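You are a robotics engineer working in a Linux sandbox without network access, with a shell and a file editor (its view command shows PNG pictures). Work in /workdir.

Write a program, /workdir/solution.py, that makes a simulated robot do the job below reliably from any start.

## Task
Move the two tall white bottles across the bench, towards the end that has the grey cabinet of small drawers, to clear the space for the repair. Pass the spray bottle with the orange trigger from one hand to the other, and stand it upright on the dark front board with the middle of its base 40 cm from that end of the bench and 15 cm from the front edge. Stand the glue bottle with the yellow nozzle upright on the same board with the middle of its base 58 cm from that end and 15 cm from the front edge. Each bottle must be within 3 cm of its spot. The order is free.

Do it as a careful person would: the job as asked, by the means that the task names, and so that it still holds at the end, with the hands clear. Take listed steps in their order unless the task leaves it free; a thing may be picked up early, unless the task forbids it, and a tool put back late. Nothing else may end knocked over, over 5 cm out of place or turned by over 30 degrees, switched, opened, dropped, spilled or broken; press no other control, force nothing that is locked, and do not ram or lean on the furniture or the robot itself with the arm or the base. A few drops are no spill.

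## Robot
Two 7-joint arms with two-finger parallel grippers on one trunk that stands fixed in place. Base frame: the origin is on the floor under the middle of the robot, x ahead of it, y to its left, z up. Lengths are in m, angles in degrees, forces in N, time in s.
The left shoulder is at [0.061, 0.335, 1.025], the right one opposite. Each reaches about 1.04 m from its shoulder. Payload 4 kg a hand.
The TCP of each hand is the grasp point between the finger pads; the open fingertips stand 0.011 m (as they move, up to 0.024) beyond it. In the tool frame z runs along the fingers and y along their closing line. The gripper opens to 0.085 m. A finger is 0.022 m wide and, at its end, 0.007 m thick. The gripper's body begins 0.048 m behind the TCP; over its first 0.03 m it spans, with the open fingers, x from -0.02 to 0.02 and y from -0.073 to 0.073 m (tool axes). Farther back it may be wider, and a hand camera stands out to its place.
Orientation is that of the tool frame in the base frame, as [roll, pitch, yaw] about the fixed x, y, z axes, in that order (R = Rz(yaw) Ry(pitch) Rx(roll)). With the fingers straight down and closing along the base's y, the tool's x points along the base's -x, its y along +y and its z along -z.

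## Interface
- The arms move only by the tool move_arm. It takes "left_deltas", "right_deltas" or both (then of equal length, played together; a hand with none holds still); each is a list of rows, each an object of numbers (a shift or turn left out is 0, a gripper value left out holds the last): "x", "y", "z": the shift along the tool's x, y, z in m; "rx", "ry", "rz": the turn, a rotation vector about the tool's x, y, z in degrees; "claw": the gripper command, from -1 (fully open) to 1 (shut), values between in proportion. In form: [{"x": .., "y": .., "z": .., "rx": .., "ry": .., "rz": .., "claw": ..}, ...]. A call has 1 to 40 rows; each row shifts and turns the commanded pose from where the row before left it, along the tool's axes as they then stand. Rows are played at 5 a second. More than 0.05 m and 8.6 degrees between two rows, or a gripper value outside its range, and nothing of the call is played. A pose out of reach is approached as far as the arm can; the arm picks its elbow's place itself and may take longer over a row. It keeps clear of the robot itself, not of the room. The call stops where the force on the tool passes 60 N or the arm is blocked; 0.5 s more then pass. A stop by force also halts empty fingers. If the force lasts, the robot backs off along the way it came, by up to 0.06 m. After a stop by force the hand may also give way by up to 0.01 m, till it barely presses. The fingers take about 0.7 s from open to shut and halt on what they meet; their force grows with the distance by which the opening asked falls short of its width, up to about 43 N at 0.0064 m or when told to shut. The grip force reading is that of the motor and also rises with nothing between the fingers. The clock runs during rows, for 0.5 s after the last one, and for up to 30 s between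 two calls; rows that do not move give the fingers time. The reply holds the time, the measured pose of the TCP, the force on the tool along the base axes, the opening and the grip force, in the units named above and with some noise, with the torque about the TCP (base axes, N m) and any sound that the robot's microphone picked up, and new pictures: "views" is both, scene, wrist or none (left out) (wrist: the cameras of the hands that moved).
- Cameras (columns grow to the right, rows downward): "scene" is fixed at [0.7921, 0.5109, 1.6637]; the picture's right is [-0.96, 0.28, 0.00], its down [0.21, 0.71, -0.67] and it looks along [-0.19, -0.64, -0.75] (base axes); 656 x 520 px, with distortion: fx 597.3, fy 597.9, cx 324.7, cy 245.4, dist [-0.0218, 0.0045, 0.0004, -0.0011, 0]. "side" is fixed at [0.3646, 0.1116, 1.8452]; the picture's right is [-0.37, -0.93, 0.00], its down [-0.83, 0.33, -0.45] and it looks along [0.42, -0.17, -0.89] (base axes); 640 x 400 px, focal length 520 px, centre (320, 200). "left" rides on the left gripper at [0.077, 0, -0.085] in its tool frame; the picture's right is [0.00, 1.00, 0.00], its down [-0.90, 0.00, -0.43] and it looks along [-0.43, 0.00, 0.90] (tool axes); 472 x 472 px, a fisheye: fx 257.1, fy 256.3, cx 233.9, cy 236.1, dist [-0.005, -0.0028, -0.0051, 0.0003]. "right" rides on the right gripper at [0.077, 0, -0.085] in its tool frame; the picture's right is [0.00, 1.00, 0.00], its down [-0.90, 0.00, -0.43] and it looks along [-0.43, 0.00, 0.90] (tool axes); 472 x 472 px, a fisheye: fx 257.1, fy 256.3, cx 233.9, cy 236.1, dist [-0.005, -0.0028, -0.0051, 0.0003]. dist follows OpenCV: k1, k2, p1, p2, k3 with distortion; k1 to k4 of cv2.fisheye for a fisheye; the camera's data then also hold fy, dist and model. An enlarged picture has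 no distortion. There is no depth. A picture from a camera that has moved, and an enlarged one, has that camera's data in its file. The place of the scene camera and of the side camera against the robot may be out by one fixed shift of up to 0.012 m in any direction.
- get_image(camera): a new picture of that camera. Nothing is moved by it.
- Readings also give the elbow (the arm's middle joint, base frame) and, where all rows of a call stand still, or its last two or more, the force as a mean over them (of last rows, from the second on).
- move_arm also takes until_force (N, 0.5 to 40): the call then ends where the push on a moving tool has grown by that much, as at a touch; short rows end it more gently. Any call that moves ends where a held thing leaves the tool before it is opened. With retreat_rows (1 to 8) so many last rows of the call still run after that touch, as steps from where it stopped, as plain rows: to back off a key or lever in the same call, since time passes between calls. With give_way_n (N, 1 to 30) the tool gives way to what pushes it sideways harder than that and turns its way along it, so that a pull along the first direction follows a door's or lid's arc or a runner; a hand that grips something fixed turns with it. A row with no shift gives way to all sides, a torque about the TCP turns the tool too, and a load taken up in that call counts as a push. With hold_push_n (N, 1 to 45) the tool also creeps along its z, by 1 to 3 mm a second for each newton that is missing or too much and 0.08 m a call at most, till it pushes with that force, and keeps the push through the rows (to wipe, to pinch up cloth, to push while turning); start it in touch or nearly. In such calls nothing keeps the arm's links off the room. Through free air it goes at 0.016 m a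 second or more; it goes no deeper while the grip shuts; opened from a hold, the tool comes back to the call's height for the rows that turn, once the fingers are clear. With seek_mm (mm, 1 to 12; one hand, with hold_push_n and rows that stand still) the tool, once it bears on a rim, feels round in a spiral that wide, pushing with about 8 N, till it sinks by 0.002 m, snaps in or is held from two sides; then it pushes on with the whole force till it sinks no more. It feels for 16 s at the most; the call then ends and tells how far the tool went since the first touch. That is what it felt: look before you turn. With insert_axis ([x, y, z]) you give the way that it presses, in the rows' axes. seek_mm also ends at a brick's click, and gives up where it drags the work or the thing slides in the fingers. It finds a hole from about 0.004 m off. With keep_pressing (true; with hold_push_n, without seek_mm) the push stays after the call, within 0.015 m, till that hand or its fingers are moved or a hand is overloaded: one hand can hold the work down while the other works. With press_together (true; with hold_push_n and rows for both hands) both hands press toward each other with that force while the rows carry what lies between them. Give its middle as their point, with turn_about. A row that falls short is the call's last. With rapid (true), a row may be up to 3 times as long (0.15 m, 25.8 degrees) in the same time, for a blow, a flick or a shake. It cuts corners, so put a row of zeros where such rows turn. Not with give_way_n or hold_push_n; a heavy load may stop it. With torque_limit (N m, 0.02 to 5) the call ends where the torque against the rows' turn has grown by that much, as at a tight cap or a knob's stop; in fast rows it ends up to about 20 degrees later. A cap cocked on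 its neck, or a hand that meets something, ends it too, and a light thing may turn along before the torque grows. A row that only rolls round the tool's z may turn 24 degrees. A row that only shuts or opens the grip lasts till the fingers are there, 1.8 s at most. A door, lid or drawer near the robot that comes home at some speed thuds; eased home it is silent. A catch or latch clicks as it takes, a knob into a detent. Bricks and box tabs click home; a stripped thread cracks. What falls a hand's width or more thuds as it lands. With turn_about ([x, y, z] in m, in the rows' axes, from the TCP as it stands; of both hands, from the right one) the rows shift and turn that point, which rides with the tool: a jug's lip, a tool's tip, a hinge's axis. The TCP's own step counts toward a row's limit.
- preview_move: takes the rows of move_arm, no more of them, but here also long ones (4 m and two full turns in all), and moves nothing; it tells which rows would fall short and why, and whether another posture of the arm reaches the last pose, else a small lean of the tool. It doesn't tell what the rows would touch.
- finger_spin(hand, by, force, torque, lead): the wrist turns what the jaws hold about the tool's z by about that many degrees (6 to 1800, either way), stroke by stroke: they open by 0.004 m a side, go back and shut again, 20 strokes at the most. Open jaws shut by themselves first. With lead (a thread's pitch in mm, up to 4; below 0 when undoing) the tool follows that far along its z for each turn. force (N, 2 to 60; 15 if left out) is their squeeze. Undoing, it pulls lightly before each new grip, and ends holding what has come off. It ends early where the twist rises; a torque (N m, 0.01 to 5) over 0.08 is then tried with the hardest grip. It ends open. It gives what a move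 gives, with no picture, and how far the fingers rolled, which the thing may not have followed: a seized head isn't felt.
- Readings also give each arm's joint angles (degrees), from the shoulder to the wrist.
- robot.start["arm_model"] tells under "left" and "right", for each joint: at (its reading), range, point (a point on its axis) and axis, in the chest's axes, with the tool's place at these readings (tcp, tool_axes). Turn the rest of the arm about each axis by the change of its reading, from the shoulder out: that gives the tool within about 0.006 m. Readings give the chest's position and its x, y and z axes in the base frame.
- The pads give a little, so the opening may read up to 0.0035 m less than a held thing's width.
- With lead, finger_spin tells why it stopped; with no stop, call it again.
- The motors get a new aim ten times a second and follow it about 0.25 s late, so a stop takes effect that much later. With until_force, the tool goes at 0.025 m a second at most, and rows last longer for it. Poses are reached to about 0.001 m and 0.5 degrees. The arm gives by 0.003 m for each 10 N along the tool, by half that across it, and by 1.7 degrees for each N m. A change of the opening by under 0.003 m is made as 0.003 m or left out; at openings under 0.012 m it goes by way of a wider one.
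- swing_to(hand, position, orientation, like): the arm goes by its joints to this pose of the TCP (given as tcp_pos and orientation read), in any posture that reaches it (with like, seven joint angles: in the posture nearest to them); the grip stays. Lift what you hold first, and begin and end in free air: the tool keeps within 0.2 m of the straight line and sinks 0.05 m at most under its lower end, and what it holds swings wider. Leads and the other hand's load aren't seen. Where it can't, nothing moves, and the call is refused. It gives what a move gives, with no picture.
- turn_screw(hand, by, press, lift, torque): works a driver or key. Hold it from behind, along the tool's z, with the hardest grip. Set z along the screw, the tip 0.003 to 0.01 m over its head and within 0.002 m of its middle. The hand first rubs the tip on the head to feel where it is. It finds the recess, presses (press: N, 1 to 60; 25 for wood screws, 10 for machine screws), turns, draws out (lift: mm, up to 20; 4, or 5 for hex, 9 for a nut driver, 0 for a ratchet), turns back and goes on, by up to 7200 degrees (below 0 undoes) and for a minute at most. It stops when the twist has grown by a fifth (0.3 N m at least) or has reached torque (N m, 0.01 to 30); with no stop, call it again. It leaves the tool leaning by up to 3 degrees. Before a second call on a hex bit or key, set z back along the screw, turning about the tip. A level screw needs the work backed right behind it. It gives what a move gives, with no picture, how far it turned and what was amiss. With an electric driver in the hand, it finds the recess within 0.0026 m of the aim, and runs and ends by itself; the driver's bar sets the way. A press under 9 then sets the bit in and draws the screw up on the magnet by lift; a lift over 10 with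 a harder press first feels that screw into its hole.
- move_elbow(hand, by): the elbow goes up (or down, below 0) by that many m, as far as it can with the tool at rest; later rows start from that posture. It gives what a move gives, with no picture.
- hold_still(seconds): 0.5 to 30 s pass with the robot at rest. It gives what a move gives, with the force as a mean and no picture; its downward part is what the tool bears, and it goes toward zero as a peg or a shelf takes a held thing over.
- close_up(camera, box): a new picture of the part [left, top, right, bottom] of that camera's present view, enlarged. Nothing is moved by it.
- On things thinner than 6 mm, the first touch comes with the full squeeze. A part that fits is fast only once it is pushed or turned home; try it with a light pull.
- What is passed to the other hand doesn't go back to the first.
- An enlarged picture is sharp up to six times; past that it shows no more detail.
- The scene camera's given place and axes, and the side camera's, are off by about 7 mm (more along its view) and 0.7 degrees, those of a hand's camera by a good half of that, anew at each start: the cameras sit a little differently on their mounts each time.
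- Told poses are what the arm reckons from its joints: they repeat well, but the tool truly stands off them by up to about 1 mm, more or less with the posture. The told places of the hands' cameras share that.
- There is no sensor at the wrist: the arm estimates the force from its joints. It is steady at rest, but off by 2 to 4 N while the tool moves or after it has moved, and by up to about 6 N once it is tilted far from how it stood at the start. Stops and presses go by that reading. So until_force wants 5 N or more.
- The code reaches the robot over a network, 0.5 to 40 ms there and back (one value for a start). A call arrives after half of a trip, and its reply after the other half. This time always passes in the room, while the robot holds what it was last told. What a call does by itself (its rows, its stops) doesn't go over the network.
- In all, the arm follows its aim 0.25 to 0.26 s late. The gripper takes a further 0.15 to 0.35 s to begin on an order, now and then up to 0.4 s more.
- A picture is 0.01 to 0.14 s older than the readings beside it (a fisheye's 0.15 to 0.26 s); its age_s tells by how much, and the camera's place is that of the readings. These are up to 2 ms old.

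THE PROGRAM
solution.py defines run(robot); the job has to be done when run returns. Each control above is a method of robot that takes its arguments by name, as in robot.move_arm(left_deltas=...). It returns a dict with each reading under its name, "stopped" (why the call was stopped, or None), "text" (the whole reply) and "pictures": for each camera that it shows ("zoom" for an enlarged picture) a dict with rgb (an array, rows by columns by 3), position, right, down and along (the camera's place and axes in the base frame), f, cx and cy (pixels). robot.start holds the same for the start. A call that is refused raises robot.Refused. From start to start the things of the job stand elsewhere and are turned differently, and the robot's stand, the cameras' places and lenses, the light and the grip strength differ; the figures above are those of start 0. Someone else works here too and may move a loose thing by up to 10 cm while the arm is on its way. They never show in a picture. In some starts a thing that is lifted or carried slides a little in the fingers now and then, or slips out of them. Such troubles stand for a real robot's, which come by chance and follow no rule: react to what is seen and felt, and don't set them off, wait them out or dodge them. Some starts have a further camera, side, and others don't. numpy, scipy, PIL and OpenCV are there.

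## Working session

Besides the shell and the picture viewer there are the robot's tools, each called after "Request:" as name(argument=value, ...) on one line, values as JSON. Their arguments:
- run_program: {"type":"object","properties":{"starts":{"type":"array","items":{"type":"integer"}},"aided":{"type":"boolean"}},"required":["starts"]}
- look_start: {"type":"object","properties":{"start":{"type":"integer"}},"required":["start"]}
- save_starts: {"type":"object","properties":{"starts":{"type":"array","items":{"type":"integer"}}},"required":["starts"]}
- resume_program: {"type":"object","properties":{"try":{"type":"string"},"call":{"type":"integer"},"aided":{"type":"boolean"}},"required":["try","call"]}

Start 0 reads:
t: 0.0
left_tcp_pos: [0.4384, 0.1397, 1.1207]
left_orientation: [180.0, 0.0, -180.0]
left_contact_force: [0.0, 0.0, 0.0]
left_moment: [0.0, 0.0, 0.0]
left_finger_gap: 0.0853
left_gripper_force: 0.1
left_joint angles: [7.5, 17.1, -27.3, 74.4, 7.7, 90.3, 146.2]
left_elbow: [0.1808, 0.3199, 1.428]
right_tcp_pos: [0.4124, -0.2034, 1.0963]
right_orientation: [179.9, 0.1, 180.0]
right_contact_force: [0.0, 0.0, 0.0]
right_moment: [0.0, 0.0, 0.0]
right_finger_gap: 0.0853
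right_gripper_force: 0.1
right_joint angles: [-28.9, 18.4, -66.3, 86.6, 16.9, 85.9, 142.5]
right_elbow: [0.167, -0.4, 1.4258]
chest position: [-0.0001, -0.0001, 1.0248]
chest axes: [[1.0, -0.0002, 0.0], [0.0002, 1.0, 0.0], [0.0, 0.0, 1.0]]
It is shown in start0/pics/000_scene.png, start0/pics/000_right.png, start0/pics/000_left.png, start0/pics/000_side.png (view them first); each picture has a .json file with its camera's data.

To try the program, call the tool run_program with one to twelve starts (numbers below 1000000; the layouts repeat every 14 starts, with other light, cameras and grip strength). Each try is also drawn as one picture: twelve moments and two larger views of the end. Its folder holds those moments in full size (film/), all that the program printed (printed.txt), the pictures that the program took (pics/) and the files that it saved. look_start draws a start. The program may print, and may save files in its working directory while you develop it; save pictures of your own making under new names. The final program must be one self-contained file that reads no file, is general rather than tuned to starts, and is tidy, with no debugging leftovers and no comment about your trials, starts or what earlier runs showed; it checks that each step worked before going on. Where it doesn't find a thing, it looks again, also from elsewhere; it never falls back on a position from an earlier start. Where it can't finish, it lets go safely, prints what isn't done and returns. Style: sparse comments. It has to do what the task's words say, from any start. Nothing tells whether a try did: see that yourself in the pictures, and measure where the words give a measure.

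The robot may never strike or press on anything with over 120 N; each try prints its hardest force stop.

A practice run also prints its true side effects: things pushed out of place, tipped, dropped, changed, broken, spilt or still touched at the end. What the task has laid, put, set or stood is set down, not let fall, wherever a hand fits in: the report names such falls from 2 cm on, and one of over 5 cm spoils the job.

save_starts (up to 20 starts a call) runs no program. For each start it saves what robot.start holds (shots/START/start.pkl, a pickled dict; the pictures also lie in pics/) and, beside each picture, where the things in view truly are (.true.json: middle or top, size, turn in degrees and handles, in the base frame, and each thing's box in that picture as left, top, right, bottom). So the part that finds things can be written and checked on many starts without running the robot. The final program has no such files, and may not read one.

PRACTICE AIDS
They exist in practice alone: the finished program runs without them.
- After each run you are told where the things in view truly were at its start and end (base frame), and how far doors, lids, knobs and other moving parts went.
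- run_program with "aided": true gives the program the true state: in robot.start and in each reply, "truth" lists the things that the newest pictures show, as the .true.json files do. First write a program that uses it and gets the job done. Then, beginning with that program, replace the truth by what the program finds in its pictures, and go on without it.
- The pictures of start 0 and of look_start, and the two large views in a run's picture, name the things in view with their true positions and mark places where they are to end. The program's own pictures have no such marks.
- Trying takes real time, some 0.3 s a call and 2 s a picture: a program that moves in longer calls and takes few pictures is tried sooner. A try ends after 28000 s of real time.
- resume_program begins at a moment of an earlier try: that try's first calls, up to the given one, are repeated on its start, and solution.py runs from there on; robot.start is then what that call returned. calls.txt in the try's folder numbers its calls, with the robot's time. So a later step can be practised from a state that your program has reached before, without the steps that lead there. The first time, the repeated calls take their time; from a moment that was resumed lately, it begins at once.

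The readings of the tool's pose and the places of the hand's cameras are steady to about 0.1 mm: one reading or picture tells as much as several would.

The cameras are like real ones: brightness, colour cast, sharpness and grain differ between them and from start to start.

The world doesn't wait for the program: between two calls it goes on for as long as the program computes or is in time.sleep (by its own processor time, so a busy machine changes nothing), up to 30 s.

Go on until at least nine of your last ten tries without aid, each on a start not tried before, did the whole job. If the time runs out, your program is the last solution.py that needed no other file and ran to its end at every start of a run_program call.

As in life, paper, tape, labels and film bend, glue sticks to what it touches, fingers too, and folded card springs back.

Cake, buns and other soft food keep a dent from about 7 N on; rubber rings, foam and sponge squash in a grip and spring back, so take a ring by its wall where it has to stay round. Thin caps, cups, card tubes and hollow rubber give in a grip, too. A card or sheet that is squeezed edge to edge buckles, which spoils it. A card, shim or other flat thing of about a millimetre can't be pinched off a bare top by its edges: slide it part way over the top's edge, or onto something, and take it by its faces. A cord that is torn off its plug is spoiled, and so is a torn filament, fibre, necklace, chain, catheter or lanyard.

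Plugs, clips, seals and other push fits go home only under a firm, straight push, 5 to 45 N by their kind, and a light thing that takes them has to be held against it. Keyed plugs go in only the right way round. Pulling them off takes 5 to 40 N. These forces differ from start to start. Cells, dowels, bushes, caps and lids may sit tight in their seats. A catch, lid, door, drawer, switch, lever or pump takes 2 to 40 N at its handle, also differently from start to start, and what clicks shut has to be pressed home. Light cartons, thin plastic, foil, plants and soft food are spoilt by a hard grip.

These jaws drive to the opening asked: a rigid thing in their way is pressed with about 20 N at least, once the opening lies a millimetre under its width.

```bash
cd /workdir; ls -laR . | head -50; for f in start0/pics/*.json; do echo $f; cat $f; echo; done; nproc; python3 -c "import cv2, scipy, numpy; print(cv2.__version__, scipy.__version__, numpy.__version__)"
```

```text
.:
total 16
drwxr-xr-x  4 agent agent 4096 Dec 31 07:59 .
drwxr-xr-x 22 root  root  4096 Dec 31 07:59 ..
drwxr-xr-x  2 agent agent 4096 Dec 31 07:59 pics
drwxr-xr-x  3 agent agent 4096 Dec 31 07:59 start0

./pics:
total 8
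drwxr-xr-x 2 agent agent 4096 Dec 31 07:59 .
drwxr-xr-x 4 agent agent 4096 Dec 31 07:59 ..

./start0:
total 12
drwxr-xr-x 3 agent agent 4096 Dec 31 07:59 .
drwxr-xr-x 4 agent agent 4096 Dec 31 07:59 ..
drwxr-xr-x 2 agent agent 4096 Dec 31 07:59 pics

./start0/pics:
total 1500
drwxr-xr-x 2 agent agent   4096 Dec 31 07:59 .
drwxr-xr-x 3 agent agent   4096 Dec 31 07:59 ..
-rw-r--r-- 1 agent agent    271 Jan  1  1970 000_left.json
-rw-r--r-- 1 agent agent 260811 Jan  1  1970 000_left.png
-rw-r--r-- 1 agent agent    273 Jan  1  1970 000_right.json
-rw-r--r-- 1 agent agent 290141 Jan  1  1970 000_right.png
-rw-r--r-- 1 agent agent    276 Jan  1  1970 000_scene.json
-rw-r--r-- 1 agent agent 492295 Jan  1  1970 000_scene.png
-rw-r--r-- 1 agent agent    198 Jan  1  1970 000_side.json
-rw-r--r-- 1 agent agent 461118 Jan  1  1970 000_side.png
start0/pics/000_left.json
{"position": [0.3605, 0.1403, 1.2061], "right": [0.001, 1.0, 0.0007], "down": [0.9036, -0.0012, 0.4284], "along": [0.4284, 0.0001, -0.9036], "f": 257.1, "cx": 233.9, "cy": 236.1, "fy": 256.3, "dist": [-0.005, -0.0028, -0.0051, 0.0003], "model": "fisheye", "age_s": 0.251}
start0/pics/000_right.json
{"position": [0.3356, -0.2029, 1.1813], "right": [0.0017, 1.0, 0.0024], "down": [0.9027, -0.0026, 0.4303], "along": [0.4303, 0.0015, -0.9027], "f": 257.1, "cx": 233.9, "cy": 236.1, "fy": 256.3, "dist": [-0.005, -0.0028, -0.0051, 0.0003], "model": "fisheye", "age_s": 0.187}
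start0/pics/000_scene.json
{"position": [0.7921, 0.5109, 1.6637], "right": [-0.9591, 0.283, 0.0], "down": [0.2109, 0.7147, -0.6668], "along": [-0.1887, -0.6396, -0.7452], "f": 597.3, "cx": 324.7, "cy": 245.4, "fy": 597.9, "dist": [-0.0218, 0.0045, 0.0004, -0.0011, 0], "model": "radial", "age_s": 0.096}
start0/pics/000_side.json
{"position": [0.3646, 0.1116, 1.8452], "right": [-0.3733, -0.9277, 0.0], "down": [-0.8282, 0.3333, -0.4506], "along": [0.418, -0.1682, -0.8927], "f": 519.6, "cx": 320.0, "cy": 200.0, "age_s": 0.113}
2
4.12.0 1.16.1 2.3.5
```

View /workdir/start0/pics/000_scene.png

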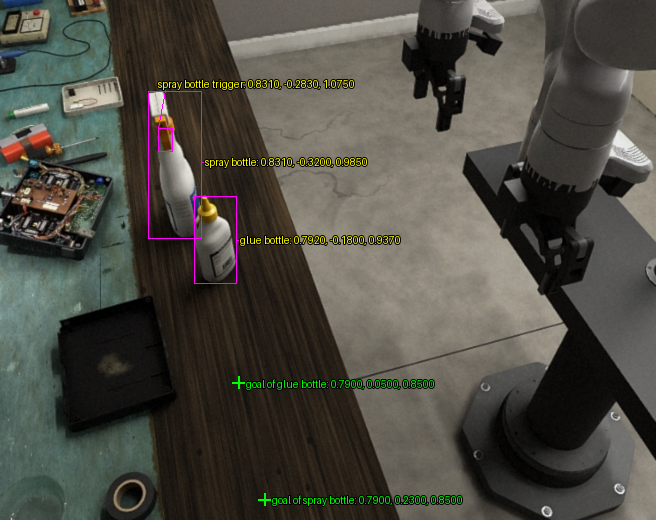

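View /workdir/start0/pics/000_side.png

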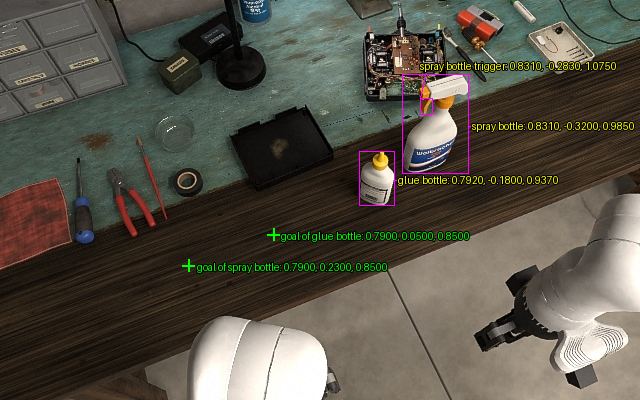

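View /workdir/start0/pics/000_left.png

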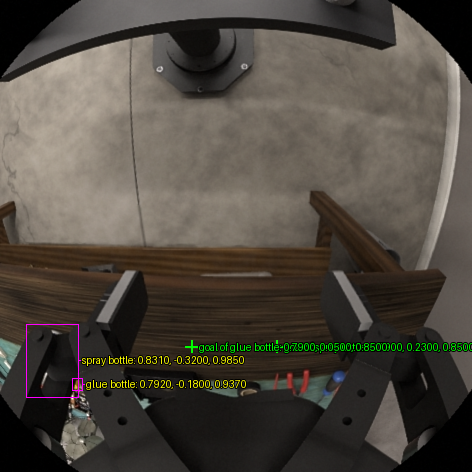

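View /workdir/start0/pics/000_right.png

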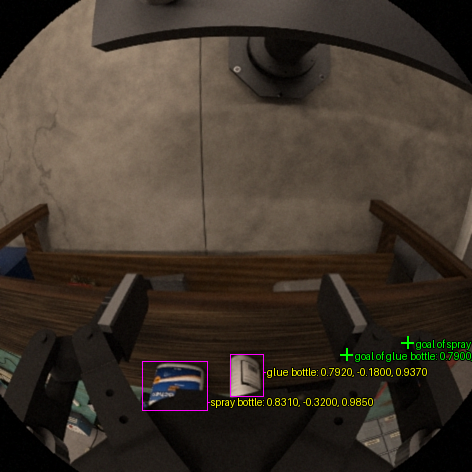

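Request:
save_starts(starts=[0,1,2,3,4,5,6,7,8,9,10,11,12,13,14,15,16,17,18,19])

```text
shots/0: start.pkl, pics/000_scene.true.json, pics/000_right.true.json, pics/000_left.true.json, pics/000_side.true.json
shots/1: start.pkl, pics/000_scene.true.json, pics/000_right.true.json, pics/000_left.true.json, pics/000_side.true.json
shots/2: start.pkl, pics/000_scene.true.json, pics/000_right.true.json, pics/000_left.true.json, pics/000_side.true.json
shots/3: start.pkl, pics/000_scene.true.json, pics/000_right.true.json, pics/000_left.true.json, pics/000_side.true.json
shots/4: start.pkl, pics/000_scene.true.json, pics/000_right.true.json, pics/000_left.true.json, pics/000_side.true.json
shots/5: start.pkl, pics/000_scene.true.json, pics/000_right.true.json, pics/000_left.true.json, pics/000_side.true.json
shots/6: start.pkl, pics/000_scene.true.json, pics/000_right.true.json, pics/000_left.true.json, pics/000_side.true.json
shots/7: start.pkl, pics/000_scene.true.json, pics/000_right.true.json, pics/000_left.true.json, pics/000_side.true.json
shots/8: start.pkl, pics/000_scene.true.json, pics/000_right.true.json, pics/000_left.true.json, pics/000_side.true.json
shots/9: start.pkl, pics/000_scene.true.json, pics/000_right.true.json, pics/000_left.true.json, pics/000_side.true.json
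shots/10: start.pkl, pics/000_scene.true.json, pics/000_right.true.json, pics/000_left.true.json, pics/000_side.true.json
shots/11: start.pkl, pics/000_scene.true.json, pics/000_right.true.json, pics/000_left.true.json, pics/000_side.true.json
shots/12: start.pkl, pics/000_scene.true.json, pics/000_right.true.json, pics/000_left.true.json, pics/000_side.true.json
shots/13: start.pkl, pics/000_scene.true.json, pics/000_right.true.json, pics/000_left.true.json, pics/000_side.true.json
shots/14: start.pkl, pics/000_scene.true.json, pics/000_right.true.json, pics/000_left.true.json, pics/000_side.true.json
shots/15: start.pkl, pics/000_scene.true.json, pics/000_right.true.json, pics/000_left.true.json, pics/000_side.true.json
shots/16: start.pkl, pics/000_scene.true.json, pics/000_right.true.json, pics/000_left.true.json, pics/000_side.true.json
shots/17: start.pkl, pics/000_scene.true.json, pics/000_right.true.json, pics/000_left.true.json, pics/000_side.true.json
shots/18: start.pkl, pics/000_scene.true.json, pics/000_right.true.json, pics/000_left.true.json, pics/000_side.true.json
shots/19: start.pkl, pics/000_scene.true.json, pics/000_right.true.json, pics/000_left.true.json, pics/000_side.true.json
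```

```bash
cd /workdir; ls shots/0/pics; cat shots/0/pics/000_scene.true.json; echo; cat shots/0/pics/000_side.true.json; echo; python3 -c "
import pickle
d=pickle.load(open('shots/0/start.pkl','rb'))
for k,v in d.items():
    if k=='pictures':
        for c,p in v.items(): print(c,{a:(b if a!='rgb' else b.shape) for a,b in p.items()})
    else: print(k,v)
"
```

```text
000_left.json
000_left.png
000_left.true.json
000_right.json
000_right.png
000_right.true.json
000_scene.json
000_scene.png
000_scene.true.json
000_side.json
000_side.png
000_side.true.json
{"time_s": 0.0, "things": [{"name": "spray bottle", "centre": [0.831, -0.32, 0.985], "size": [0.111, 0.058, 0.27], "yaw": -90.0, "tilt": 0, "foot_top_z": [0.85, 1.12], "box": [148, 91, 201, 238]}, {"name": "bench front board", "top": [0.78, -0.39, 0.85], "size": [1.9, 0.25], "yaw": -90.0}, {"name": "glue bottle", "centre": [0.792, -0.18, 0.937], "size": [0.066, 0.042, 0.175], "yaw": 43.0, "tilt": 0, "foot_top_z": [0.85, 1.025], "box": [194, 196, 236, 283]}, {"name": "spray bottle trigger", "centre": [0.831, -0.283, 1.075], "handles": [[0.831, -0.276, 1.07]], "moves": "turns", "axis": [-1.0, 0.0, 0.0], "pivot": [0.831, -0.287, 1.098], "now": -0.0, "shut_open": [0.0, 20.0], "box": [158, 128, 172, 151]}]}
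{"time_s": 0.0, "things": [{"name": "spray bottle", "centre": [0.831, -0.32, 0.985], "size": [0.111, 0.058, 0.27], "yaw": -90.0, "tilt": 0, "foot_top_z": [0.85, 1.12], "box": [402, 74, 468, 173]}, {"name": "bench front board", "top": [0.78, -0.39, 0.85], "size": [1.9, 0.25], "yaw": -90.0}, {"name": "glue bottle", "centre": [0.792, -0.18, 0.937], "size": [0.066, 0.042, 0.175], "yaw": 43.0, "tilt": 0, "foot_top_z": [0.85, 1.025], "box": [359, 151, 394, 205]}, {"name": "spray bottle trigger", "centre": [0.831, -0.283, 1.075], "handles": [[0.831, -0.276, 1.07]], "moves": "turns", "axis": [-1.0, 0.0, 0.0], "pivot": [0.831, -0.287, 1.098], "now": -0.0, "shut_open": [0.0, 20.0], "box": [420, 98, 432, 114]}]}
stopped None
text t: 0.0
left_tcp_pos: [0.4384, 0.1397, 1.1207]
left_orientation: [180.0, 0.0, -180.0]
left_contact_force: [0.0, 0.0, 0.0]
left_moment: [0.0, 0.0, 0.0]
left_finger_gap: 0.0853
left_gripper_force: 0.1
left_joint angles: [7.5, 17.1, -27.3, 74.4, 7.7, 90.3, 146.2]
left_elbow: [0.1808, 0.3199, 1.428]
right_tcp_pos: [0.4124, -0.2034, 1.0963]
right_orientation: [179.9, 0.1, 180.0]
right_contact_force: [0.0, 0.0, 0.0]
right_moment: [0.0, 0.0, 0.0]
right_finger_gap: 0.0853
right_gripper_force: 0.1
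right_joint angles: [-28.9, 18.4, -66.3, 86.6, 16.9, 85.9, 142.5]
right_elbow: [0.167, -0.4, 1.4258]
chest position: [-0.0001, -0.0001, 1.0248]
chest axes: [[1.0, -0.0002, 0.0], [0.0002, 1.0, 0.0], [0.0, 0.0, 1.0]]
t 0.0
left_tcp_pos [0.4384, 0.1397, 1.1207]
left_orientation [180.0, 0.0, -180.0]
left_contact_force [0.0, 0.0, 0.0]
left_moment [0.0, 0.0, 0.0]
left_finger_gap 0.0853
left_gripper_force 0.1
left_joint angles [7.5, 17.1, -27.3, 74.4, 7.7, 90.3, 146.2]
left_elbow [0.1808, 0.3199, 1.428]
right_tcp_pos [0.4124, -0.2034, 1.0963]
right_orientation [179.9, 0.1, 180.0]
right_contact_force [0.0, 0.0, 0.0]
right_moment [0.0, 0.0, 0.0]
right_finger_gap 0.0853
right_gripper_force 0.1
right_joint angles [-28.9, 18.4, -66.3, 86.6, 16.9, 85.9, 142.5]
right_elbow [0.167, -0.4, 1.4258]
chest position [-0.0001, -0.0001, 1.0248]
chest axes [[1.0, -0.0002, 0.0], [0.0002, 1.0, 0.0], [0.0, 0.0, 1.0]]
scene {'position': array([0.7921, 0.5109, 1.6637]), 'right': array([-0.9591,  0.283 ,  0.    ]), 'down': array([ 0.2109,  0.7147, -0.6668]), 'along': array([-0.1887, -0.6396, -0.7452]), 'f': 597.3, 'cx': 324.7, 'cy': 245.4, 'fy': 597.9, 'dist': array([-0.0218,  0.0045,  0.0004, -0.0011,  0.    ]), 'model': 'radial', 'age_s': 0.096, 'rgb': (520, 656, 3)}
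right {'position': array([ 0.3356, -0.2029,  1.1813]), 'right': array([0.0017, 1.    , 0.0024]), 'down': array([ 0.9027, -0.0026,  0.4303]), 'along': array([ 0.4303,  0.0015, -0.9027]), 'f': 257.1, 'cx': 233.9, 'cy': 236.1, 'fy': 256.3, 'dist': array([-0.005 , -0.0028, -0.0051,  0.0003]), 'model': 'fisheye', 'age_s': 0.187, 'rgb': (472, 472, 3)}
left {'position': array([0.3605, 0.1403, 1.2061]), 'right': array([1.e-03, 1.e+00, 7.e-04]), 'down': array([ 0.9036, -0.0012,  0.4284]), 'along': array([ 4.284e-01,  1.000e-04, -9.036e-01]), 'f': 257.1, 'cx': 233.9, 'cy': 236.1, 'fy': 256.3, 'dist': array([-0.005 , -0.0028, -0.0051,  0.0003]), 'model': 'fisheye', 'age_s': 0.251, 'rgb': (472, 472, 3)}
side {'position': array([0.3646, 0.1116, 1.8452]), 'right': array([-0.3733, -0.9277,  0.    ]), 'down': array([-0.8282,  0.3333, -0.4506]), 'along': array([ 0.418 , -0.1682, -0.8927]), 'f': 519.6, 'cx': 320.0, 'cy': 200.0, 'age_s': 0.113, 'rgb': (400, 640, 3)}
arm_model {'left': {'at': [7.52, 17.11, -27.32, 74.43, 7.74, 90.28, 146.19], 'range': [[-175.0, 175.0], [-126.0, 126.0], [-175.0, 175.0], [2.0, 145.0], [-175.0, 175.0], [-117.0, 117.0], [-175.0, 175.0]], 'point': [[0.06, 0.33, -0.1284], [0.0607, 0.3353, 0.0], [0.1229, 0.3335, 0.2011], [0.1808, 0.3202, 0.403], [0.3505, 0.1991, 0.4048], [0.4385, 0.1401, 0.4054], [0.4384, 0.1399, 0.2379]], 'axis': [[0.0, 0.0, -1.0], [0.1309, 0.9914, 0.0], [0.2917, -0.0385, 0.9557], [0.5511, 0.8234, -0.135], [0.8314, -0.5557, 0.0048], [0.5557, 0.8314, -0.0003], [-0.0002, -0.0002, -1.0]], 'slides': [False, False, False, False, False, False, False], 'tcp': [0.4383, 0.1399, 0.0959], 'tool_axes': [[-1.0, -0.0009, 0.0002], [-0.0009, 1.0, -0.0002], [-0.0002, -0.0002, -1.0]]}, 'right': {'at': [-28.93, 18.41, -66.33, 86.58, 16.86, 85.86, 142.52], 'range':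 [[-175.0, 175.0], [-126.0, 126.0], [-175.0, 175.0], [2.0, 145.0], [-175.0, 175.0], [-117.0, 117.0], [-175.0, 175.0]], 'point': [[0.06, -0.33, -0.1284], [0.0574, -0.3347, 0.0], [0.1125, -0.3724, 0.1996], [0.167, -0.3997, 0.4011], [0.3284, -0.2682, 0.3883], [0.4121, -0.2038, 0.3809], [0.4123, -0.2034, 0.2135]], 'axis': [[0.0, 0.0, 1.0], [0.4838, 0.8752, 0.0], [-0.2764, 0.1528, -0.9488], [-0.5663, 0.7717, 0.2893], [-0.7916, -0.6071, 0.07], [-0.6086, 0.7935, 0.0], [-0.0018, -0.0013, 1.0]], 'slides': [False, False, False, False, False, False, False], 'tcp': [0.4126, -0.2032, 0.0714], 'tool_axes': [[-1.0, -0.0001, -0.0018], [-0.0001, 1.0, 0.0013], [0.0018, 0.0013, -1.0]]}}
```

```bash
cd /workdir; python3 -c "
import pickle,json,numpy as np
for s in range(20):
    d=pickle.load(open(f'shots/{s}/start.pkl','rb'))
    T={}
    for c in d['pictures']:
        for t in json.load(open(f'shots/{s}/pics/000_{c}.true.json'))['things']: T[t['name']]=t
    print(s,list(d['pictures']),d['left_tcp_pos'],d['right_tcp_pos'],d['chest position'],d['left_joint angles'],d['right_joint angles'])
    for n,t in T.items():
        print('    ',n,t.get('centre',t.get('top')),t.get('size'),t.get('yaw'))
    for c in ('scene','side'):
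        if c in d['pictures']:
            p=d['pictures'][c]; print('    ',c,p['position'],p['along'],p['f'],p['rgb'].shape,p.get('model'))
    p=d['pictures']['left'];print('    left',p['f'],p['rgb'].shape,p.get('model'))
"
python3 -c "
from PIL import Image
import os
for c in ('scene','side','left','right'):
  for part in (0,1):
    W=Image.new('RGB',(4*480,2*400))
    for i in range(7+1):
        s=i+part*8
        f=f'/workdir/shots/{s}/pics/000_{c}.png'
        if os.path.exists(f):
            im=Image.open(f); im.thumbnail((480,400)); W.paste(im,((i%4)*480,(i//4)*400))
    W.save(f'/workdir/pics/m_{c}{part}.png')
"
```

```text
0 ['scene', 'right', 'left', 'side'] [0.4384, 0.1397, 1.1207] [0.4124, -0.2034, 1.0963] [-0.0001, -0.0001, 1.0248] [7.5, 17.1, -27.3, 74.4, 7.7, 90.3, 146.2] [-28.9, 18.4, -66.3, 86.6, 16.9, 85.9, 142.5]
     spray bottle [0.831, -0.32, 0.985] [0.111, 0.058, 0.27] -90.0
     bench front board [0.78, -0.39, 0.85] [1.9, 0.25] -90.0
     glue bottle [0.792, -0.18, 0.937] [0.066, 0.042, 0.175] 43.0
     spray bottle trigger [0.831, -0.283, 1.075] None None
     scene [0.7921 0.5109 1.6637] [-0.1887 -0.6396 -0.7452] 597.3 (520, 656, 3) radial
     side [0.3646 0.1116 1.8452] [ 0.418  -0.1682 -0.8927] 519.6 (400, 640, 3) None
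    left 257.1 (472, 472, 3) fisheye
1 ['scene', 'right', 'left', 'side'] [0.3953, 0.2352, 1.1326] [0.3261, -0.5551, 1.0959] [0.0, -0.0001, 1.0248] [128.8, -26.2, 81.0, 87.5, 26.0, 96.1, 134.3] [-29.0, 4.7, 12.6, 92.4, -1.0, 82.9, -138.3]
     spray bottle [0.833, -0.224, 0.985] [0.111, 0.058, 0.27] -90.0
     bench front board [0.78, -0.29, 0.85] [1.9, 0.25] -90.0
     glue bottle [0.809, -0.065, 0.937] [0.066, 0.042, 0.175] 50.0
     scene [ 1.1727 -0.6927  1.564 ] [-0.6423  0.5588 -0.5245] 511.1 (520, 656, 3) radial
     side [ 0.2703 -0.1801  1.9773] [ 0.4543  0.2319 -0.8601] 549.5 (400, 640, 3) None
    left 257.1 (472, 472, 3) fisheye
2 ['scene', 'right', 'left', 'side'] [0.4074, 0.2133, 1.1388] [0.4243, -0.1775, 1.0957] [0.0003, -0.0, 1.0245] [-8.8, 9.2, -33.1, 80.9, 5.0, 91.3, 156.2] [-15.8, 17.8, -52.9, 83.4, 14.1, 85.7, 143.1]
     spray bottle [0.853, -0.274, 0.985] [0.111, 0.058, 0.27] -90.0
     bench front board [0.78, -0.34, 0.85] [1.9, 0.25] -90.0
     glue bottle [0.88, -0.159, 0.937] [0.066, 0.042, 0.175] 121.0
     spray bottle trigger [0.853, -0.238, 1.075] None None
     scene [1.128  0.4763 1.5465] [-0.5469 -0.5549 -0.6269] 586.1 (520, 656, 3) radial
     side [0.3436 0.0372 1.8386] [ 0.4713 -0.0098 -0.8819] 549.5 (400, 640, 3) None
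    left 257.1 (472, 472, 3) fisheye
3 ['scene', 'right', 'left', 'side'] [0.429, 0.1659, 1.1436] [0.3398, -0.1634, 1.2071] [-0.0001, -0.0001, 1.0248] [7.7, 13.7, -22.0, 73.9, 5.1, 93.3, 151.2] [31.8, 2.5, 1.3, 74.3, 0.0, 103.0, 149.4]
     spray bottle [0.726, -0.196, 0.985] [0.111, 0.058, 0.27] -90.0
     bench front board [0.73, -0.34, 0.85] [1.9, 0.25] -90.0
     glue bottle [0.76, -0.086, 0.937] [0.066, 0.042, 0.175] 148.0
     spray bottle trigger [0.726, -0.159, 1.075] None None
     scene [1.0413 0.8027 1.7415] [-0.4009 -0.6833 -0.6102] 711.0 (520, 656, 3) radial
     side [0.3651 0.1658 1.8197] [ 0.347  -0.1611 -0.9239] 539.1 (400, 640, 3) None
    left 257.1 (472, 472, 3) fisheye
4 ['scene', 'right', 'left', 'side'] [0.4267, 0.1709, 1.154] [0.3056, -0.5743, 1.1345] [0.0001, -0.0001, 1.0248] [5.0, 13.4, -24.8, 72.6, 5.6, 95.1, 151.3] [-45.1, 4.4, -0.1, 85.7, 0.0, 89.9, -134.8]
     spray bottle [0.733, -0.34, 0.985] [0.111, 0.058, 0.27] -90.0
     bench front board [0.73, -0.34, 0.85] [1.9, 0.25] -90.0
     glue bottle [0.696, -0.097, 0.937] [0.066, 0.042, 0.175] -137.0
     scene [1.1143 0.2261 1.7172] [-0.6047 -0.3018 -0.737 ] 569.0 (520, 656, 3) radial
     side [0.7424 0.7452 1.9929] [-0.1358 -0.6472 -0.7501] 538.4 (400, 640, 3) None
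    left 257.1 (472, 472, 3) fisheye
5 ['scene', 'right', 'left', 'side'] [0.3448, 0.1498, 1.2025] [0.3071, -0.578, 1.1663] [-0.0001, 0.0001, 1.0248] [29.9, 4.2, -2.5, 73.4, 0.2, 102.4, 147.7] [-30.8, 4.7, 16.5, 79.6, -1.4, 95.8, -132.8]
     spray bottle [0.722, -0.357, 0.985] [0.111, 0.058, 0.27] -90.0
     bench front board [0.73, -0.34, 0.85] [1.9, 0.25] -90.0
     glue bottle [0.721, -0.123, 0.937] [0.066, 0.042, 0.175] -122.0
     scene [0.8448 0.505  1.6948] [-0.3298 -0.5975 -0.7309] 493.0 (520, 656, 3) radial
     side [ 1.0708 -0.7494  1.5379] [-0.6196  0.5911 -0.5164] 490.7 (400, 640, 3) None
    left 257.1 (472, 472, 3) fisheye
6 ['scene', 'right', 'left', 'side'] [0.4232, 0.18, 1.1451] [0.3025, -0.5822, 1.1871] [-0.0001, -0.0, 1.0249] [-6.4, 14.2, -39.0, 75.2, 8.9, 93.7, 148.9] [-33.3, 5.2, 15.1, 75.3, -1.5, 99.7, -132.1]
     spray bottle [0.712, -0.397, 0.985] [0.111, 0.058, 0.27] -90.0
     bench front board [0.68, -0.34, 0.85] [1.9, 0.25] -90.0
     glue bottle [0.708, -0.124, 0.937] [0.066, 0.042, 0.175] 50.0
     scene [0.9792 0.3725 1.7388] [-0.4939 -0.4578 -0.7393] 528.3 (520, 656, 3) radial
     side [ 0.1746 -0.0756  1.9594] [ 0.4504  0.0147 -0.8927] 549.5 (400, 640, 3) None
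    left 257.1 (472, 472, 3) fisheye
7 ['scene', 'right', 'left', 'side'] [0.3674, 0.0794, 1.1338] [0.2872, -0.5965, 1.1659] [0.0002, -0.0001, 1.0247] [33.7, 11.6, -6.9, 77.4, 1.4, 91.1, 139.6] [-48.3, 5.1, 1.7, 79.2, -0.2, 95.8, -130.0]
     spray bottle [0.786, -0.453, 0.985] [0.111, 0.058, 0.27] -90.0
     bench front board [0.73, -0.39, 0.85] [1.9, 0.25] -90.0
     glue bottle [0.765, -0.175, 0.937] [0.066, 0.042, 0.175] -86.0
     scene [0.7266 0.527  1.7198] [-0.167  -0.6665 -0.7266] 532.5 (520, 656, 3) radial
     side [ 0.2489 -0.1428  1.9859] [ 0.4426  0.0674 -0.8942] 549.5 (400, 640, 3) None
    left 257.1 (472, 472, 3) fisheye
8 ['scene', 'right', 'left', 'side'] [0.4211, 0.1858, 1.1499] [0.3035, -0.5811, 1.1659] [-0.0001, -0.0, 1.025] [8.4, 11.2, -17.2, 75.4, 3.4, 94.0, 154.9] [-26.1, 4.8, 22.6, 79.8, -1.9, 95.8, -131.5]
     spray bottle [0.808, -0.399, 0.985] [0.111, 0.058, 0.27] -90.0
     bench front board [0.73, -0.34, 0.85] [1.9, 0.25] -90.0
     glue bottle [0.782, -0.127, 0.937] [0.066, 0.042, 0.175] 88.0
     scene [0.6347 0.5055 1.7978] [-0.0531 -0.6104 -0.7903] 511.0 (520, 656, 3) radial
     side [ 0.4893 -0.9357  1.6031] [ 0.0867  0.8196 -0.5664] 503.6 (400, 640, 3) None
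    left 257.1 (472, 472, 3) fisheye
9 ['scene', 'right', 'left', 'side'] [0.3994, 0.2279, 1.1729] [0.318, -0.5629, 1.1366] [0.0002, -0.0001, 1.0247] [-25.8, 10.5, -52.9, 75.9, 8.4, 97.6, 154.5] [-33.1, 4.3, 10.0, 85.5, -0.7, 90.3, -136.8]
     spray bottle [0.755, -0.29, 0.985] [0.111, 0.058, 0.27] -90.0
     bench front board [0.73, -0.29, 0.85] [1.9, 0.25] -90.0
     glue bottle [0.745, -0.095, 0.937] [0.066, 0.042, 0.175] -113.0
     scene [1.2314 0.4941 2.0062] [-0.5266 -0.407  -0.7463] 711.0 (520, 656, 3) radial
     side [ 0.2444 -0.3018  1.9572] [ 0.4208  0.3144 -0.8509] 549.5 (400, 640, 3) None
    left 257.1 (472, 472, 3) fisheye
10 ['scene', 'right', 'left', 'side'] [0.3562, 0.1194, 1.1681] [0.2886, -0.5947, 1.1659] [-0.0002, -0.0, 1.0248] [32.4, 7.1, -3.2, 76.5, 0.3, 96.5, 144.5] [-40.1, 4.9, 10.4, 79.4, -0.8, 95.9, -129.5]
     spray bottle [0.853, -0.423, 0.985] [0.111, 0.058, 0.27] -90.0
     bench front board [0.78, -0.39, 0.85] [1.9, 0.25] -90.0
     glue bottle [0.865, -0.209, 0.937] [0.066, 0.042, 0.175] -71.0
     scene [1.0892 0.4879 1.6072] [-0.4943 -0.6169 -0.6125] 595.5 (520, 656, 3) radial
     side [ 0.3234 -0.2921  2.0067] [ 0.41    0.2112 -0.8873] 549.5 (400, 640, 3) None
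    left 257.1 (472, 472, 3) fisheye
11 ['scene', 'right', 'left', 'side'] [0.3483, 0.1425, 1.1704] [0.3165, -0.5681, 1.1595] [-0.0001, -0.0002, 1.0248] [34.5, 4.2, 1.8, 79.3, -0.1, 96.5, 147.4] [-38.7, 4.9, 4.9, 80.6, -0.4, 94.6, -136.4]
     spray bottle [0.718, -0.248, 0.985] [0.111, 0.058, 0.27] -90.0
     bench front board [0.68, -0.34, 0.85] [1.9, 0.25] -90.0
     glue bottle [0.695, -0.11, 0.937] [0.066, 0.042, 0.175] 5.0
     scene [1.1828 0.266  1.5987] [-0.7251 -0.3246 -0.6073] 626.2 (520, 656, 3) radial
     side [0.4421 0.4516 1.7903] [ 0.186  -0.5203 -0.8335] 447.1 (400, 640, 3) None
    left 257.1 (472, 472, 3) fisheye
12 ['scene', 'right', 'left', 'side'] [0.4128, 0.2016, 1.1494] [0.3203, -0.5611, 1.1262] [-0.0001, 0.0, 1.0249] [-26.7, 17.9, -66.3, 76.8, 16.6, 95.6, 143.0] [-36.0, 4.5, 6.4, 87.1, -0.5, 88.5, -137.7]
     spray bottle [0.731, -0.253, 0.985] [0.111, 0.058, 0.27] -90.0
     bench front board [0.73, -0.29, 0.85] [1.9, 0.25] -90.0
     glue bottle [0.735, -0.116, 0.937] [0.066, 0.042, 0.175] -105.0
     scene [1.0465 0.4001 1.689 ] [-0.5389 -0.4243 -0.7277] 556.3 (520, 656, 3) radial
     side [ 0.1121 -0.5399  1.7968] [ 0.5406  0.5372 -0.6475] 549.5 (400, 640, 3) None
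    left 257.1 (472, 472, 3) fisheye
13 ['scene', 'right', 'left', 'side'] [0.4173, 0.1935, 1.1559] [0.3214, -0.5578, 1.122] [-0.0001, 0.0001, 1.0246] [-11.6, 13.2, -43.0, 74.9, 9.0, 95.2, 150.1] [-32.2, 4.2, 9.9, 88.1, -0.7, 87.7, -137.8]
     spray bottle [0.713, -0.306, 0.985] [0.111, 0.058, 0.27] -90.0
     bench front board [0.68, -0.29, 0.85] [1.9, 0.25] -90.0
     glue bottle [0.679, -0.039, 0.937] [0.066, 0.042, 0.175] -26.0
     scene [0.8828 0.4769 1.7165] [-0.393  -0.5174 -0.7602] 515.2 (520, 656, 3) radial
     side [1.167  0.9459 2.2279] [-0.3824 -0.5914 -0.7099] 549.5 (400, 640, 3) None
    left 257.1 (472, 472, 3) fisheye
14 ['scene', 'right', 'left', 'side'] [0.3489, 0.1421, 1.1644] [0.2965, -0.5874, 1.1562] [0.0, 0.0002, 1.0249] [31.2, 4.4, -1.8, 80.2, 0.1, 95.5, 147.1] [-48.7, 4.9, -1.2, 81.1, 0.1, 93.9, -132.5]
     spray bottle [0.831, -0.32, 0.985] [0.111, 0.058, 0.27] -90.0
     bench front board [0.78, -0.39, 0.85] [1.9, 0.25] -90.0
     glue bottle [0.792, -0.18, 0.937] [0.066, 0.042, 0.175] 43.0
     scene [1.2666 0.1058 1.6789] [-0.7163 -0.2156 -0.6636] 603.1 (520, 656, 3) radial
     side [ 0.2391 -0.143   1.9698] [ 0.4014 -0.0537 -0.9143] 479.7 (400, 640, 3) None
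    left 257.1 (472, 472, 3) fisheye
15 ['scene', 'right', 'left', 'side'] [0.3273, 0.184, 1.2056] [0.3256, -0.5554, 1.1329] [0.0, -0.0, 1.025] [33.4, -0.3, 4.9, 77.5, 0.1, 103.0, 151.9] [-35.3, 4.6, 5.8, 85.8, -0.4, 89.8, -138.9]
     spray bottle [0.833, -0.225, 0.985] [0.111, 0.058, 0.27] -90.0
     bench front board [0.78, -0.29, 0.85] [1.9, 0.25] -90.0
     glue bottle [0.809, -0.065, 0.937] [0.066, 0.042, 0.175] 50.0
     scene [1.269  0.2712 1.6386] [-0.7048 -0.3015 -0.6422] 612.4 (520, 656, 3) radial
     side [0.44   0.2368 1.9599] [ 0.2929 -0.1928 -0.9365] 494.2 (400, 640, 3) None
    left 257.1 (472, 472, 3) fisheye
16 ['scene', 'right', 'left', 'side'] [0.3609, 0.1063, 1.1828] [0.4086, -0.2118, 1.1552] [-0.0001, -0.0, 1.0247] [33.1, 9.0, -4.1, 71.6, 0.7, 99.5, 142.9] [-25.6, 13.9, -58.4, 77.2, 11.9, 95.0, 148.9]
     spray bottle [0.853, -0.275, 0.985] [0.111, 0.058, 0.27] -90.0
     bench front board [0.78, -0.34, 0.85] [1.9, 0.25] -90.0
     glue bottle [0.88, -0.159, 0.937] [0.066, 0.042, 0.175] 121.0
     scene [1.164  0.3445 1.622 ] [-0.5851 -0.4211 -0.693 ] 560.7 (520, 656, 3) radial
     side [0.3502 0.0658 1.8628] [ 0.4513 -0.0584 -0.8905] 549.5 (400, 640, 3) None
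    left 257.1 (472, 472, 3) fisheye
17 ['scene', 'right', 'left', 'side'] [0.3505, 0.1358, 1.1795] [0.3212, -0.562, 1.1575] [0.0, -0.0, 1.0247] [31.6, 5.2, -2.1, 76.5, 0.2, 98.2, 146.4] [-35.2, 4.6, 7.5, 81.2, -0.6, 94.1, -137.4]
     spray bottle [0.726, -0.196, 0.985] [0.111, 0.058, 0.27] -90.0
     bench front board [0.73, -0.34, 0.85] [1.9, 0.25] -90.0
     glue bottle [0.76, -0.086, 0.937] [0.066, 0.042, 0.175] 148.0
     scene [0.6421 0.598  1.6416] [-0.1238 -0.7139 -0.6893] 538.3 (520, 656, 3) radial
     side [1.2003 0.0503 1.7258] [-0.6967 -0.0972 -0.7108] 549.5 (400, 640, 3) None
    left 257.1 (472, 472, 3) fisheye
18 ['scene', 'right', 'left', 'side'] [0.4263, 0.1726, 1.1401] [0.3109, -0.5746, 1.1656] [-0.0, 0.0002, 1.0247] [1.5, 13.7, -29.2, 75.3, 6.7, 92.6, 150.4] [-22.6, 4.8, 24.8, 79.8, -2.1, 95.8, -132.8]
     spray bottle [0.733, -0.34, 0.985] [0.111, 0.058, 0.27] -90.0
     bench front board [0.73, -0.34, 0.85] [1.9, 0.25] -90.0
     glue bottle [0.696, -0.097, 0.937] [0.066, 0.042, 0.175] -137.0
     scene [ 1.0431 -0.7737  1.5358] [-0.5952  0.6152 -0.517 ] 513.7 (520, 656, 3) radial
     side [0.9318 0.5824 1.5344] [-0.4326 -0.6847 -0.5866] 441.5 (400, 640, 3) None
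    left 257.1 (472, 472, 3) fisheye
19 ['scene', 'right', 'left', 'side'] [0.4155, 0.1967, 1.1437] [0.3063, -0.5783, 1.1659] [0.0001, -0.0001, 1.025] [-20.0, 15.2, -54.8, 77.4, 12.4, 93.6, 146.9] [-12.3, 5.0, 37.6, 80.2, -3.1, 95.9, -130.5]
     spray bottle [0.722, -0.357, 0.985] [0.111, 0.058, 0.27] -90.0
     bench front board [0.73, -0.34, 0.85] [1.9, 0.25] -90.0
     glue bottle [0.721, -0.123, 0.937] [0.066, 0.042, 0.175] -122.0
     scene [0.6636 0.4497 1.8064] [-0.123  -0.5597 -0.8195] 469.4 (520, 656, 3) radial
     side [ 0.1888 -0.231   1.9515] [ 0.3847  0.0524 -0.9216] 509.6 (400, 640, 3) None
    left 257.1 (472, 472, 3) fisheye
```

View /workdir/pics/m_scene0.png

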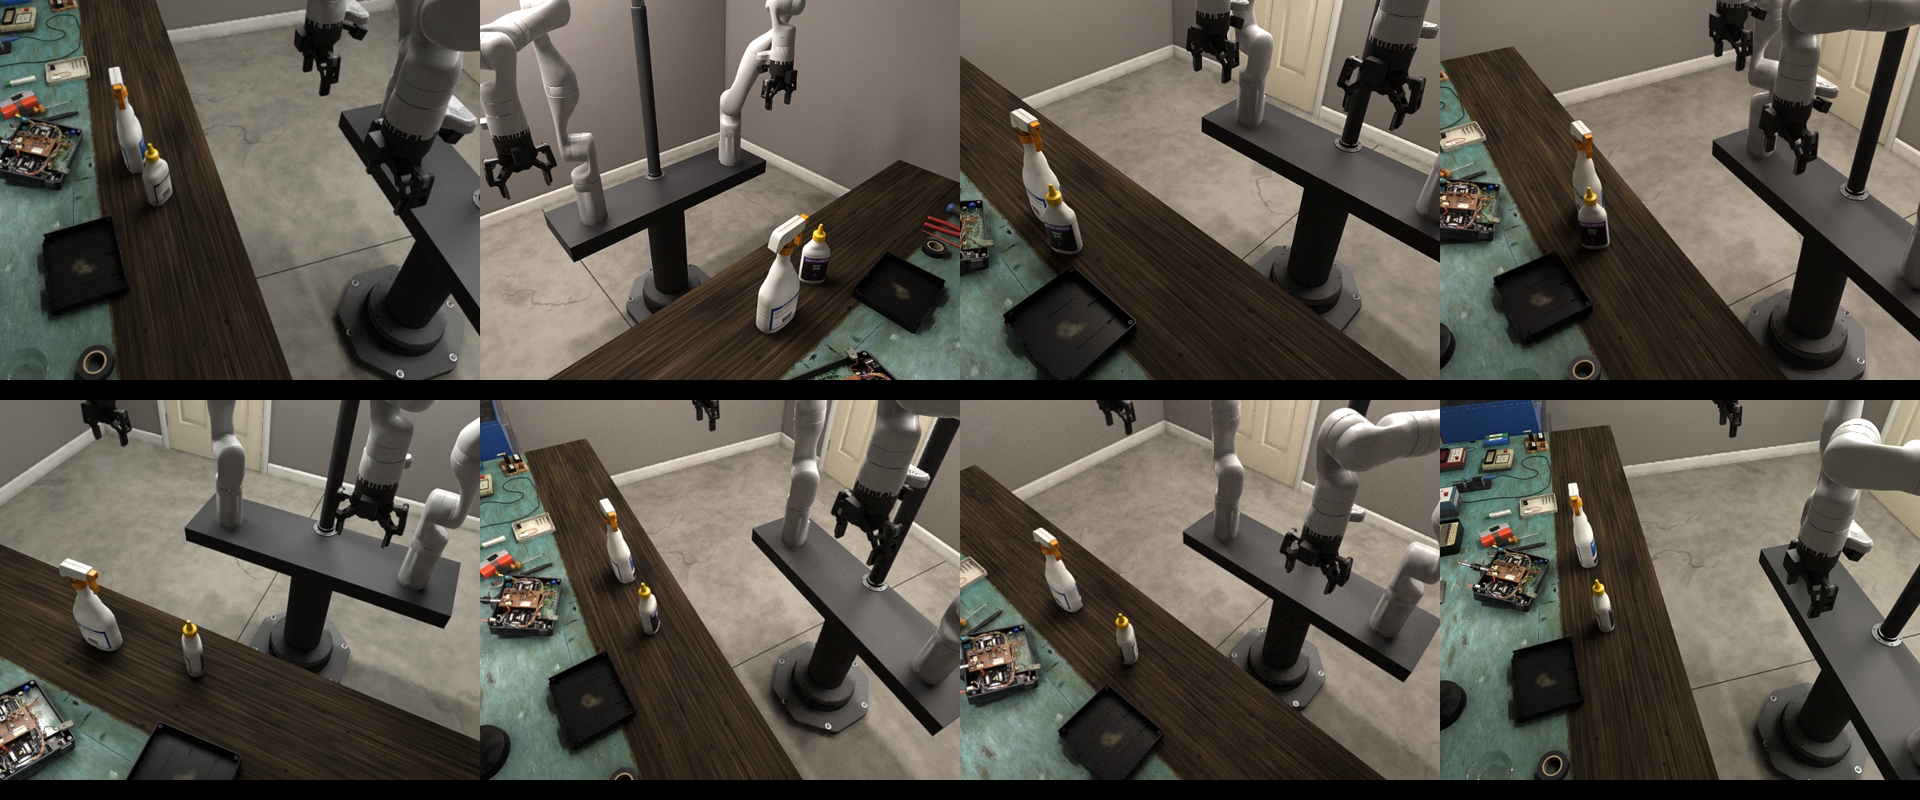

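View /workdir/pics/m_side0.png

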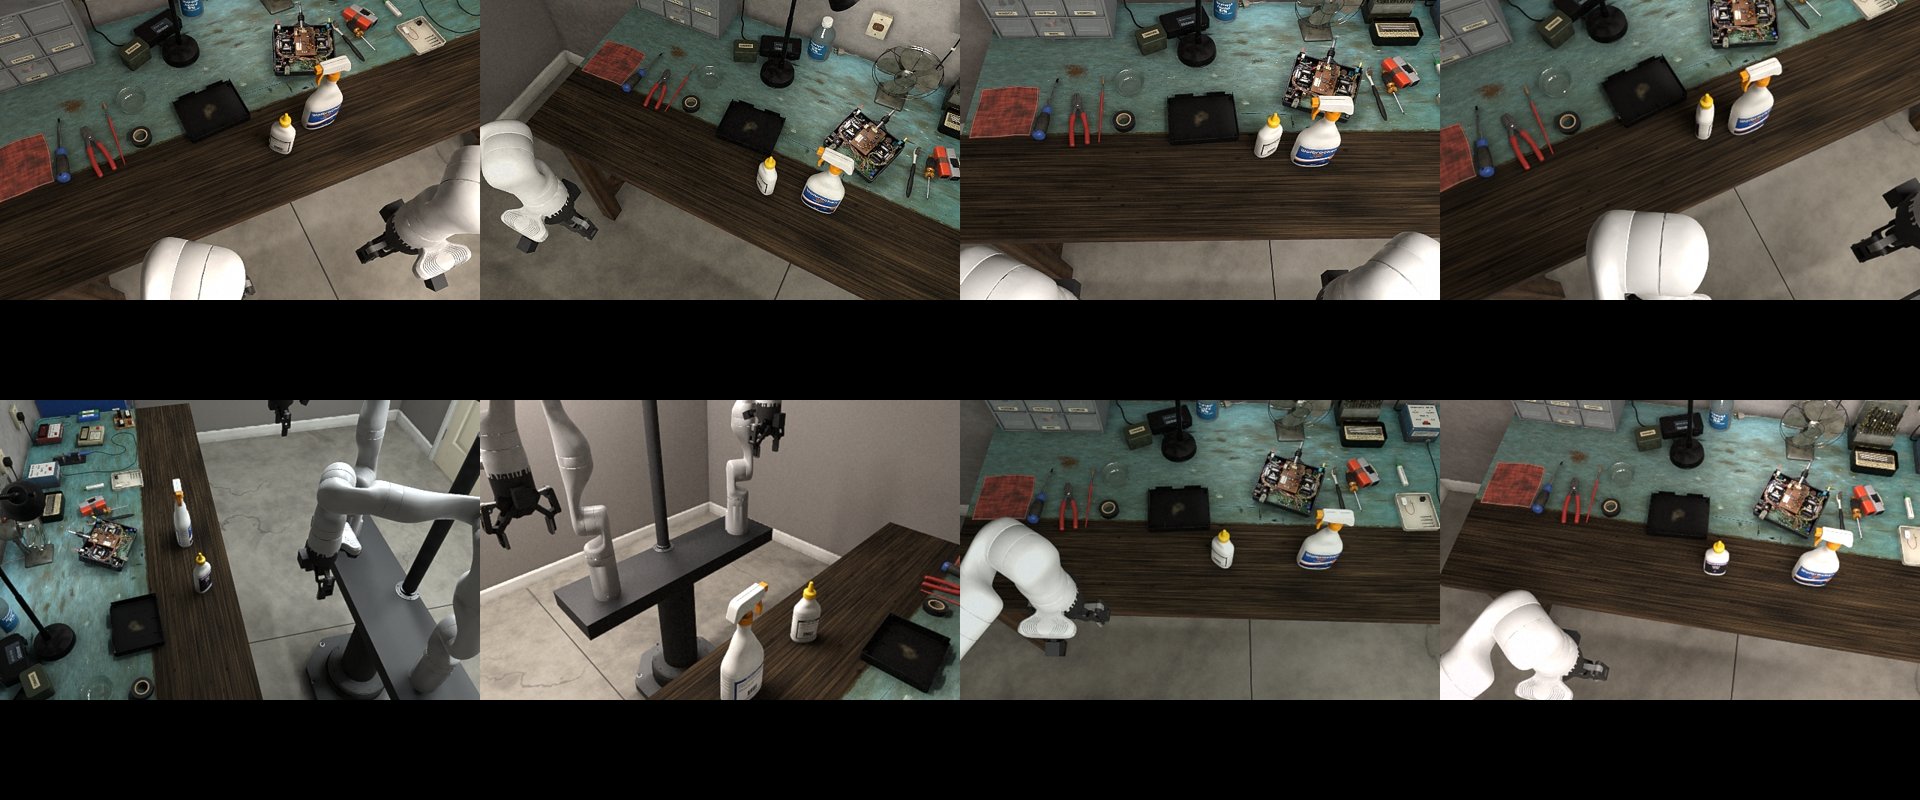

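```bash
mkdir -p /workdir/dev; cd /workdir; cat > dev/cam.py <<'EOF'
import numpy as np, cv2
def basis(p): return np.array([p['right'],p['down'],p['along']],float)
def project(p,P):
    c=(np.asarray(P,float)-np.asarray(p['position']))@basis(p).T
    x,y,z=c[...,0],c[...,1],c[...,2]
    k=p.get('dist')
    if p.get('model')=='fisheye':
        r=np.hypot(x,y)+1e-12; t=np.arctan2(r,z); t2=t*t
        d=t*(1+t2*(k[0]+t2*(k[1]+t2*(k[2]+t2*k[3]))))
        u,v=x/r*d,y/r*d
    else:
        u,v=x/z,y/z
        if k is not None:
            r2=u*u+v*v; g=1+r2*(k[0]+r2*(k[1]+r2*k[4]))
            u,v=u*g+2*k[2]*u*v+k[3]*(r2+2*u*u), v*g+k[2]*(r2+2*v*v)+2*k[3]*u*v
    return np.stack([p['cx']+p['f']*u,p['cy']+p.get('fy',p['f'])*v],-1)
def rays(p,uv):
    uv=np.asarray(uv,float)
    a=(uv[...,0]-p['cx'])/p['f']; b=(uv[...,1]-p['cy'])/p.get('fy',p['f'])
    k=p.get('dist')
    if p.get('model')=='fisheye':
        d=np.hypot(a,b)+1e-12; t=d.copy()
        for _ in range(8):
            t2=t*t; t=d/(1+t2*(k[0]+t2*(k[1]+t2*(k[2]+t2*k[3]))))
        c=np.stack([a/d*np.sin(t),b/d*np.sin(t),np.cos(t)],-1)
    else:
        u,v=a,b
        if k is not None:
            for _ in range(8):
                r2=u*u+v*v; g=1+r2*(k[0]+r2*(k[1]+r2*k[4]))
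                u,v=(a-2*k[2]*u*v-k[3]*(r2+2*u*u))/g,(b-k[2]*(r2+2*v*v)-2*k[3]*u*v)/g
        c=np.stack([u,v,np.ones_like(u)],-1); c/=np.linalg.norm(c,axis=-1,keepdims=True)
    return c@basis(p)
def onplane(p,uv,z):
    r=rays(p,uv); o=np.asarray(p['position'])
    return o+r*((z-o[2])/r[...,2])[...,None]
EOF
python3 -c "
import sys; sys.path.insert(0,'dev')
from cam import *
import pickle,json
from PIL import Image
W=Image.new('RGB',(4*472,2*472))
for s in range(8):
    d=pickle.load(open(f'shots/{s}/start.pkl','rb'))
    T={t['name']:t for t in json.load(open(f'shots/{s}/pics/000_scene.true.json'))['things']}
    b=T['bench front board']['top']
    p=d['pictures']['left']; im=p['rgb'].copy()
    c=np.array([b[0]-0.14,b[1]+1.02,0.85])
    for t in np.arange(0,1,0.05):
        for q in (c+[t,0,0],c-[0,t,0]):
            u=project(p,q); cv2.circle(im,tuple(int(round(a)) for a in u),1,(0,255,0),-1)
    W.paste(Image.fromarray(im),((s%4)*472,(s//4)*472))
W.save('pics/edges.png')
"
```

```text
(no output)
```

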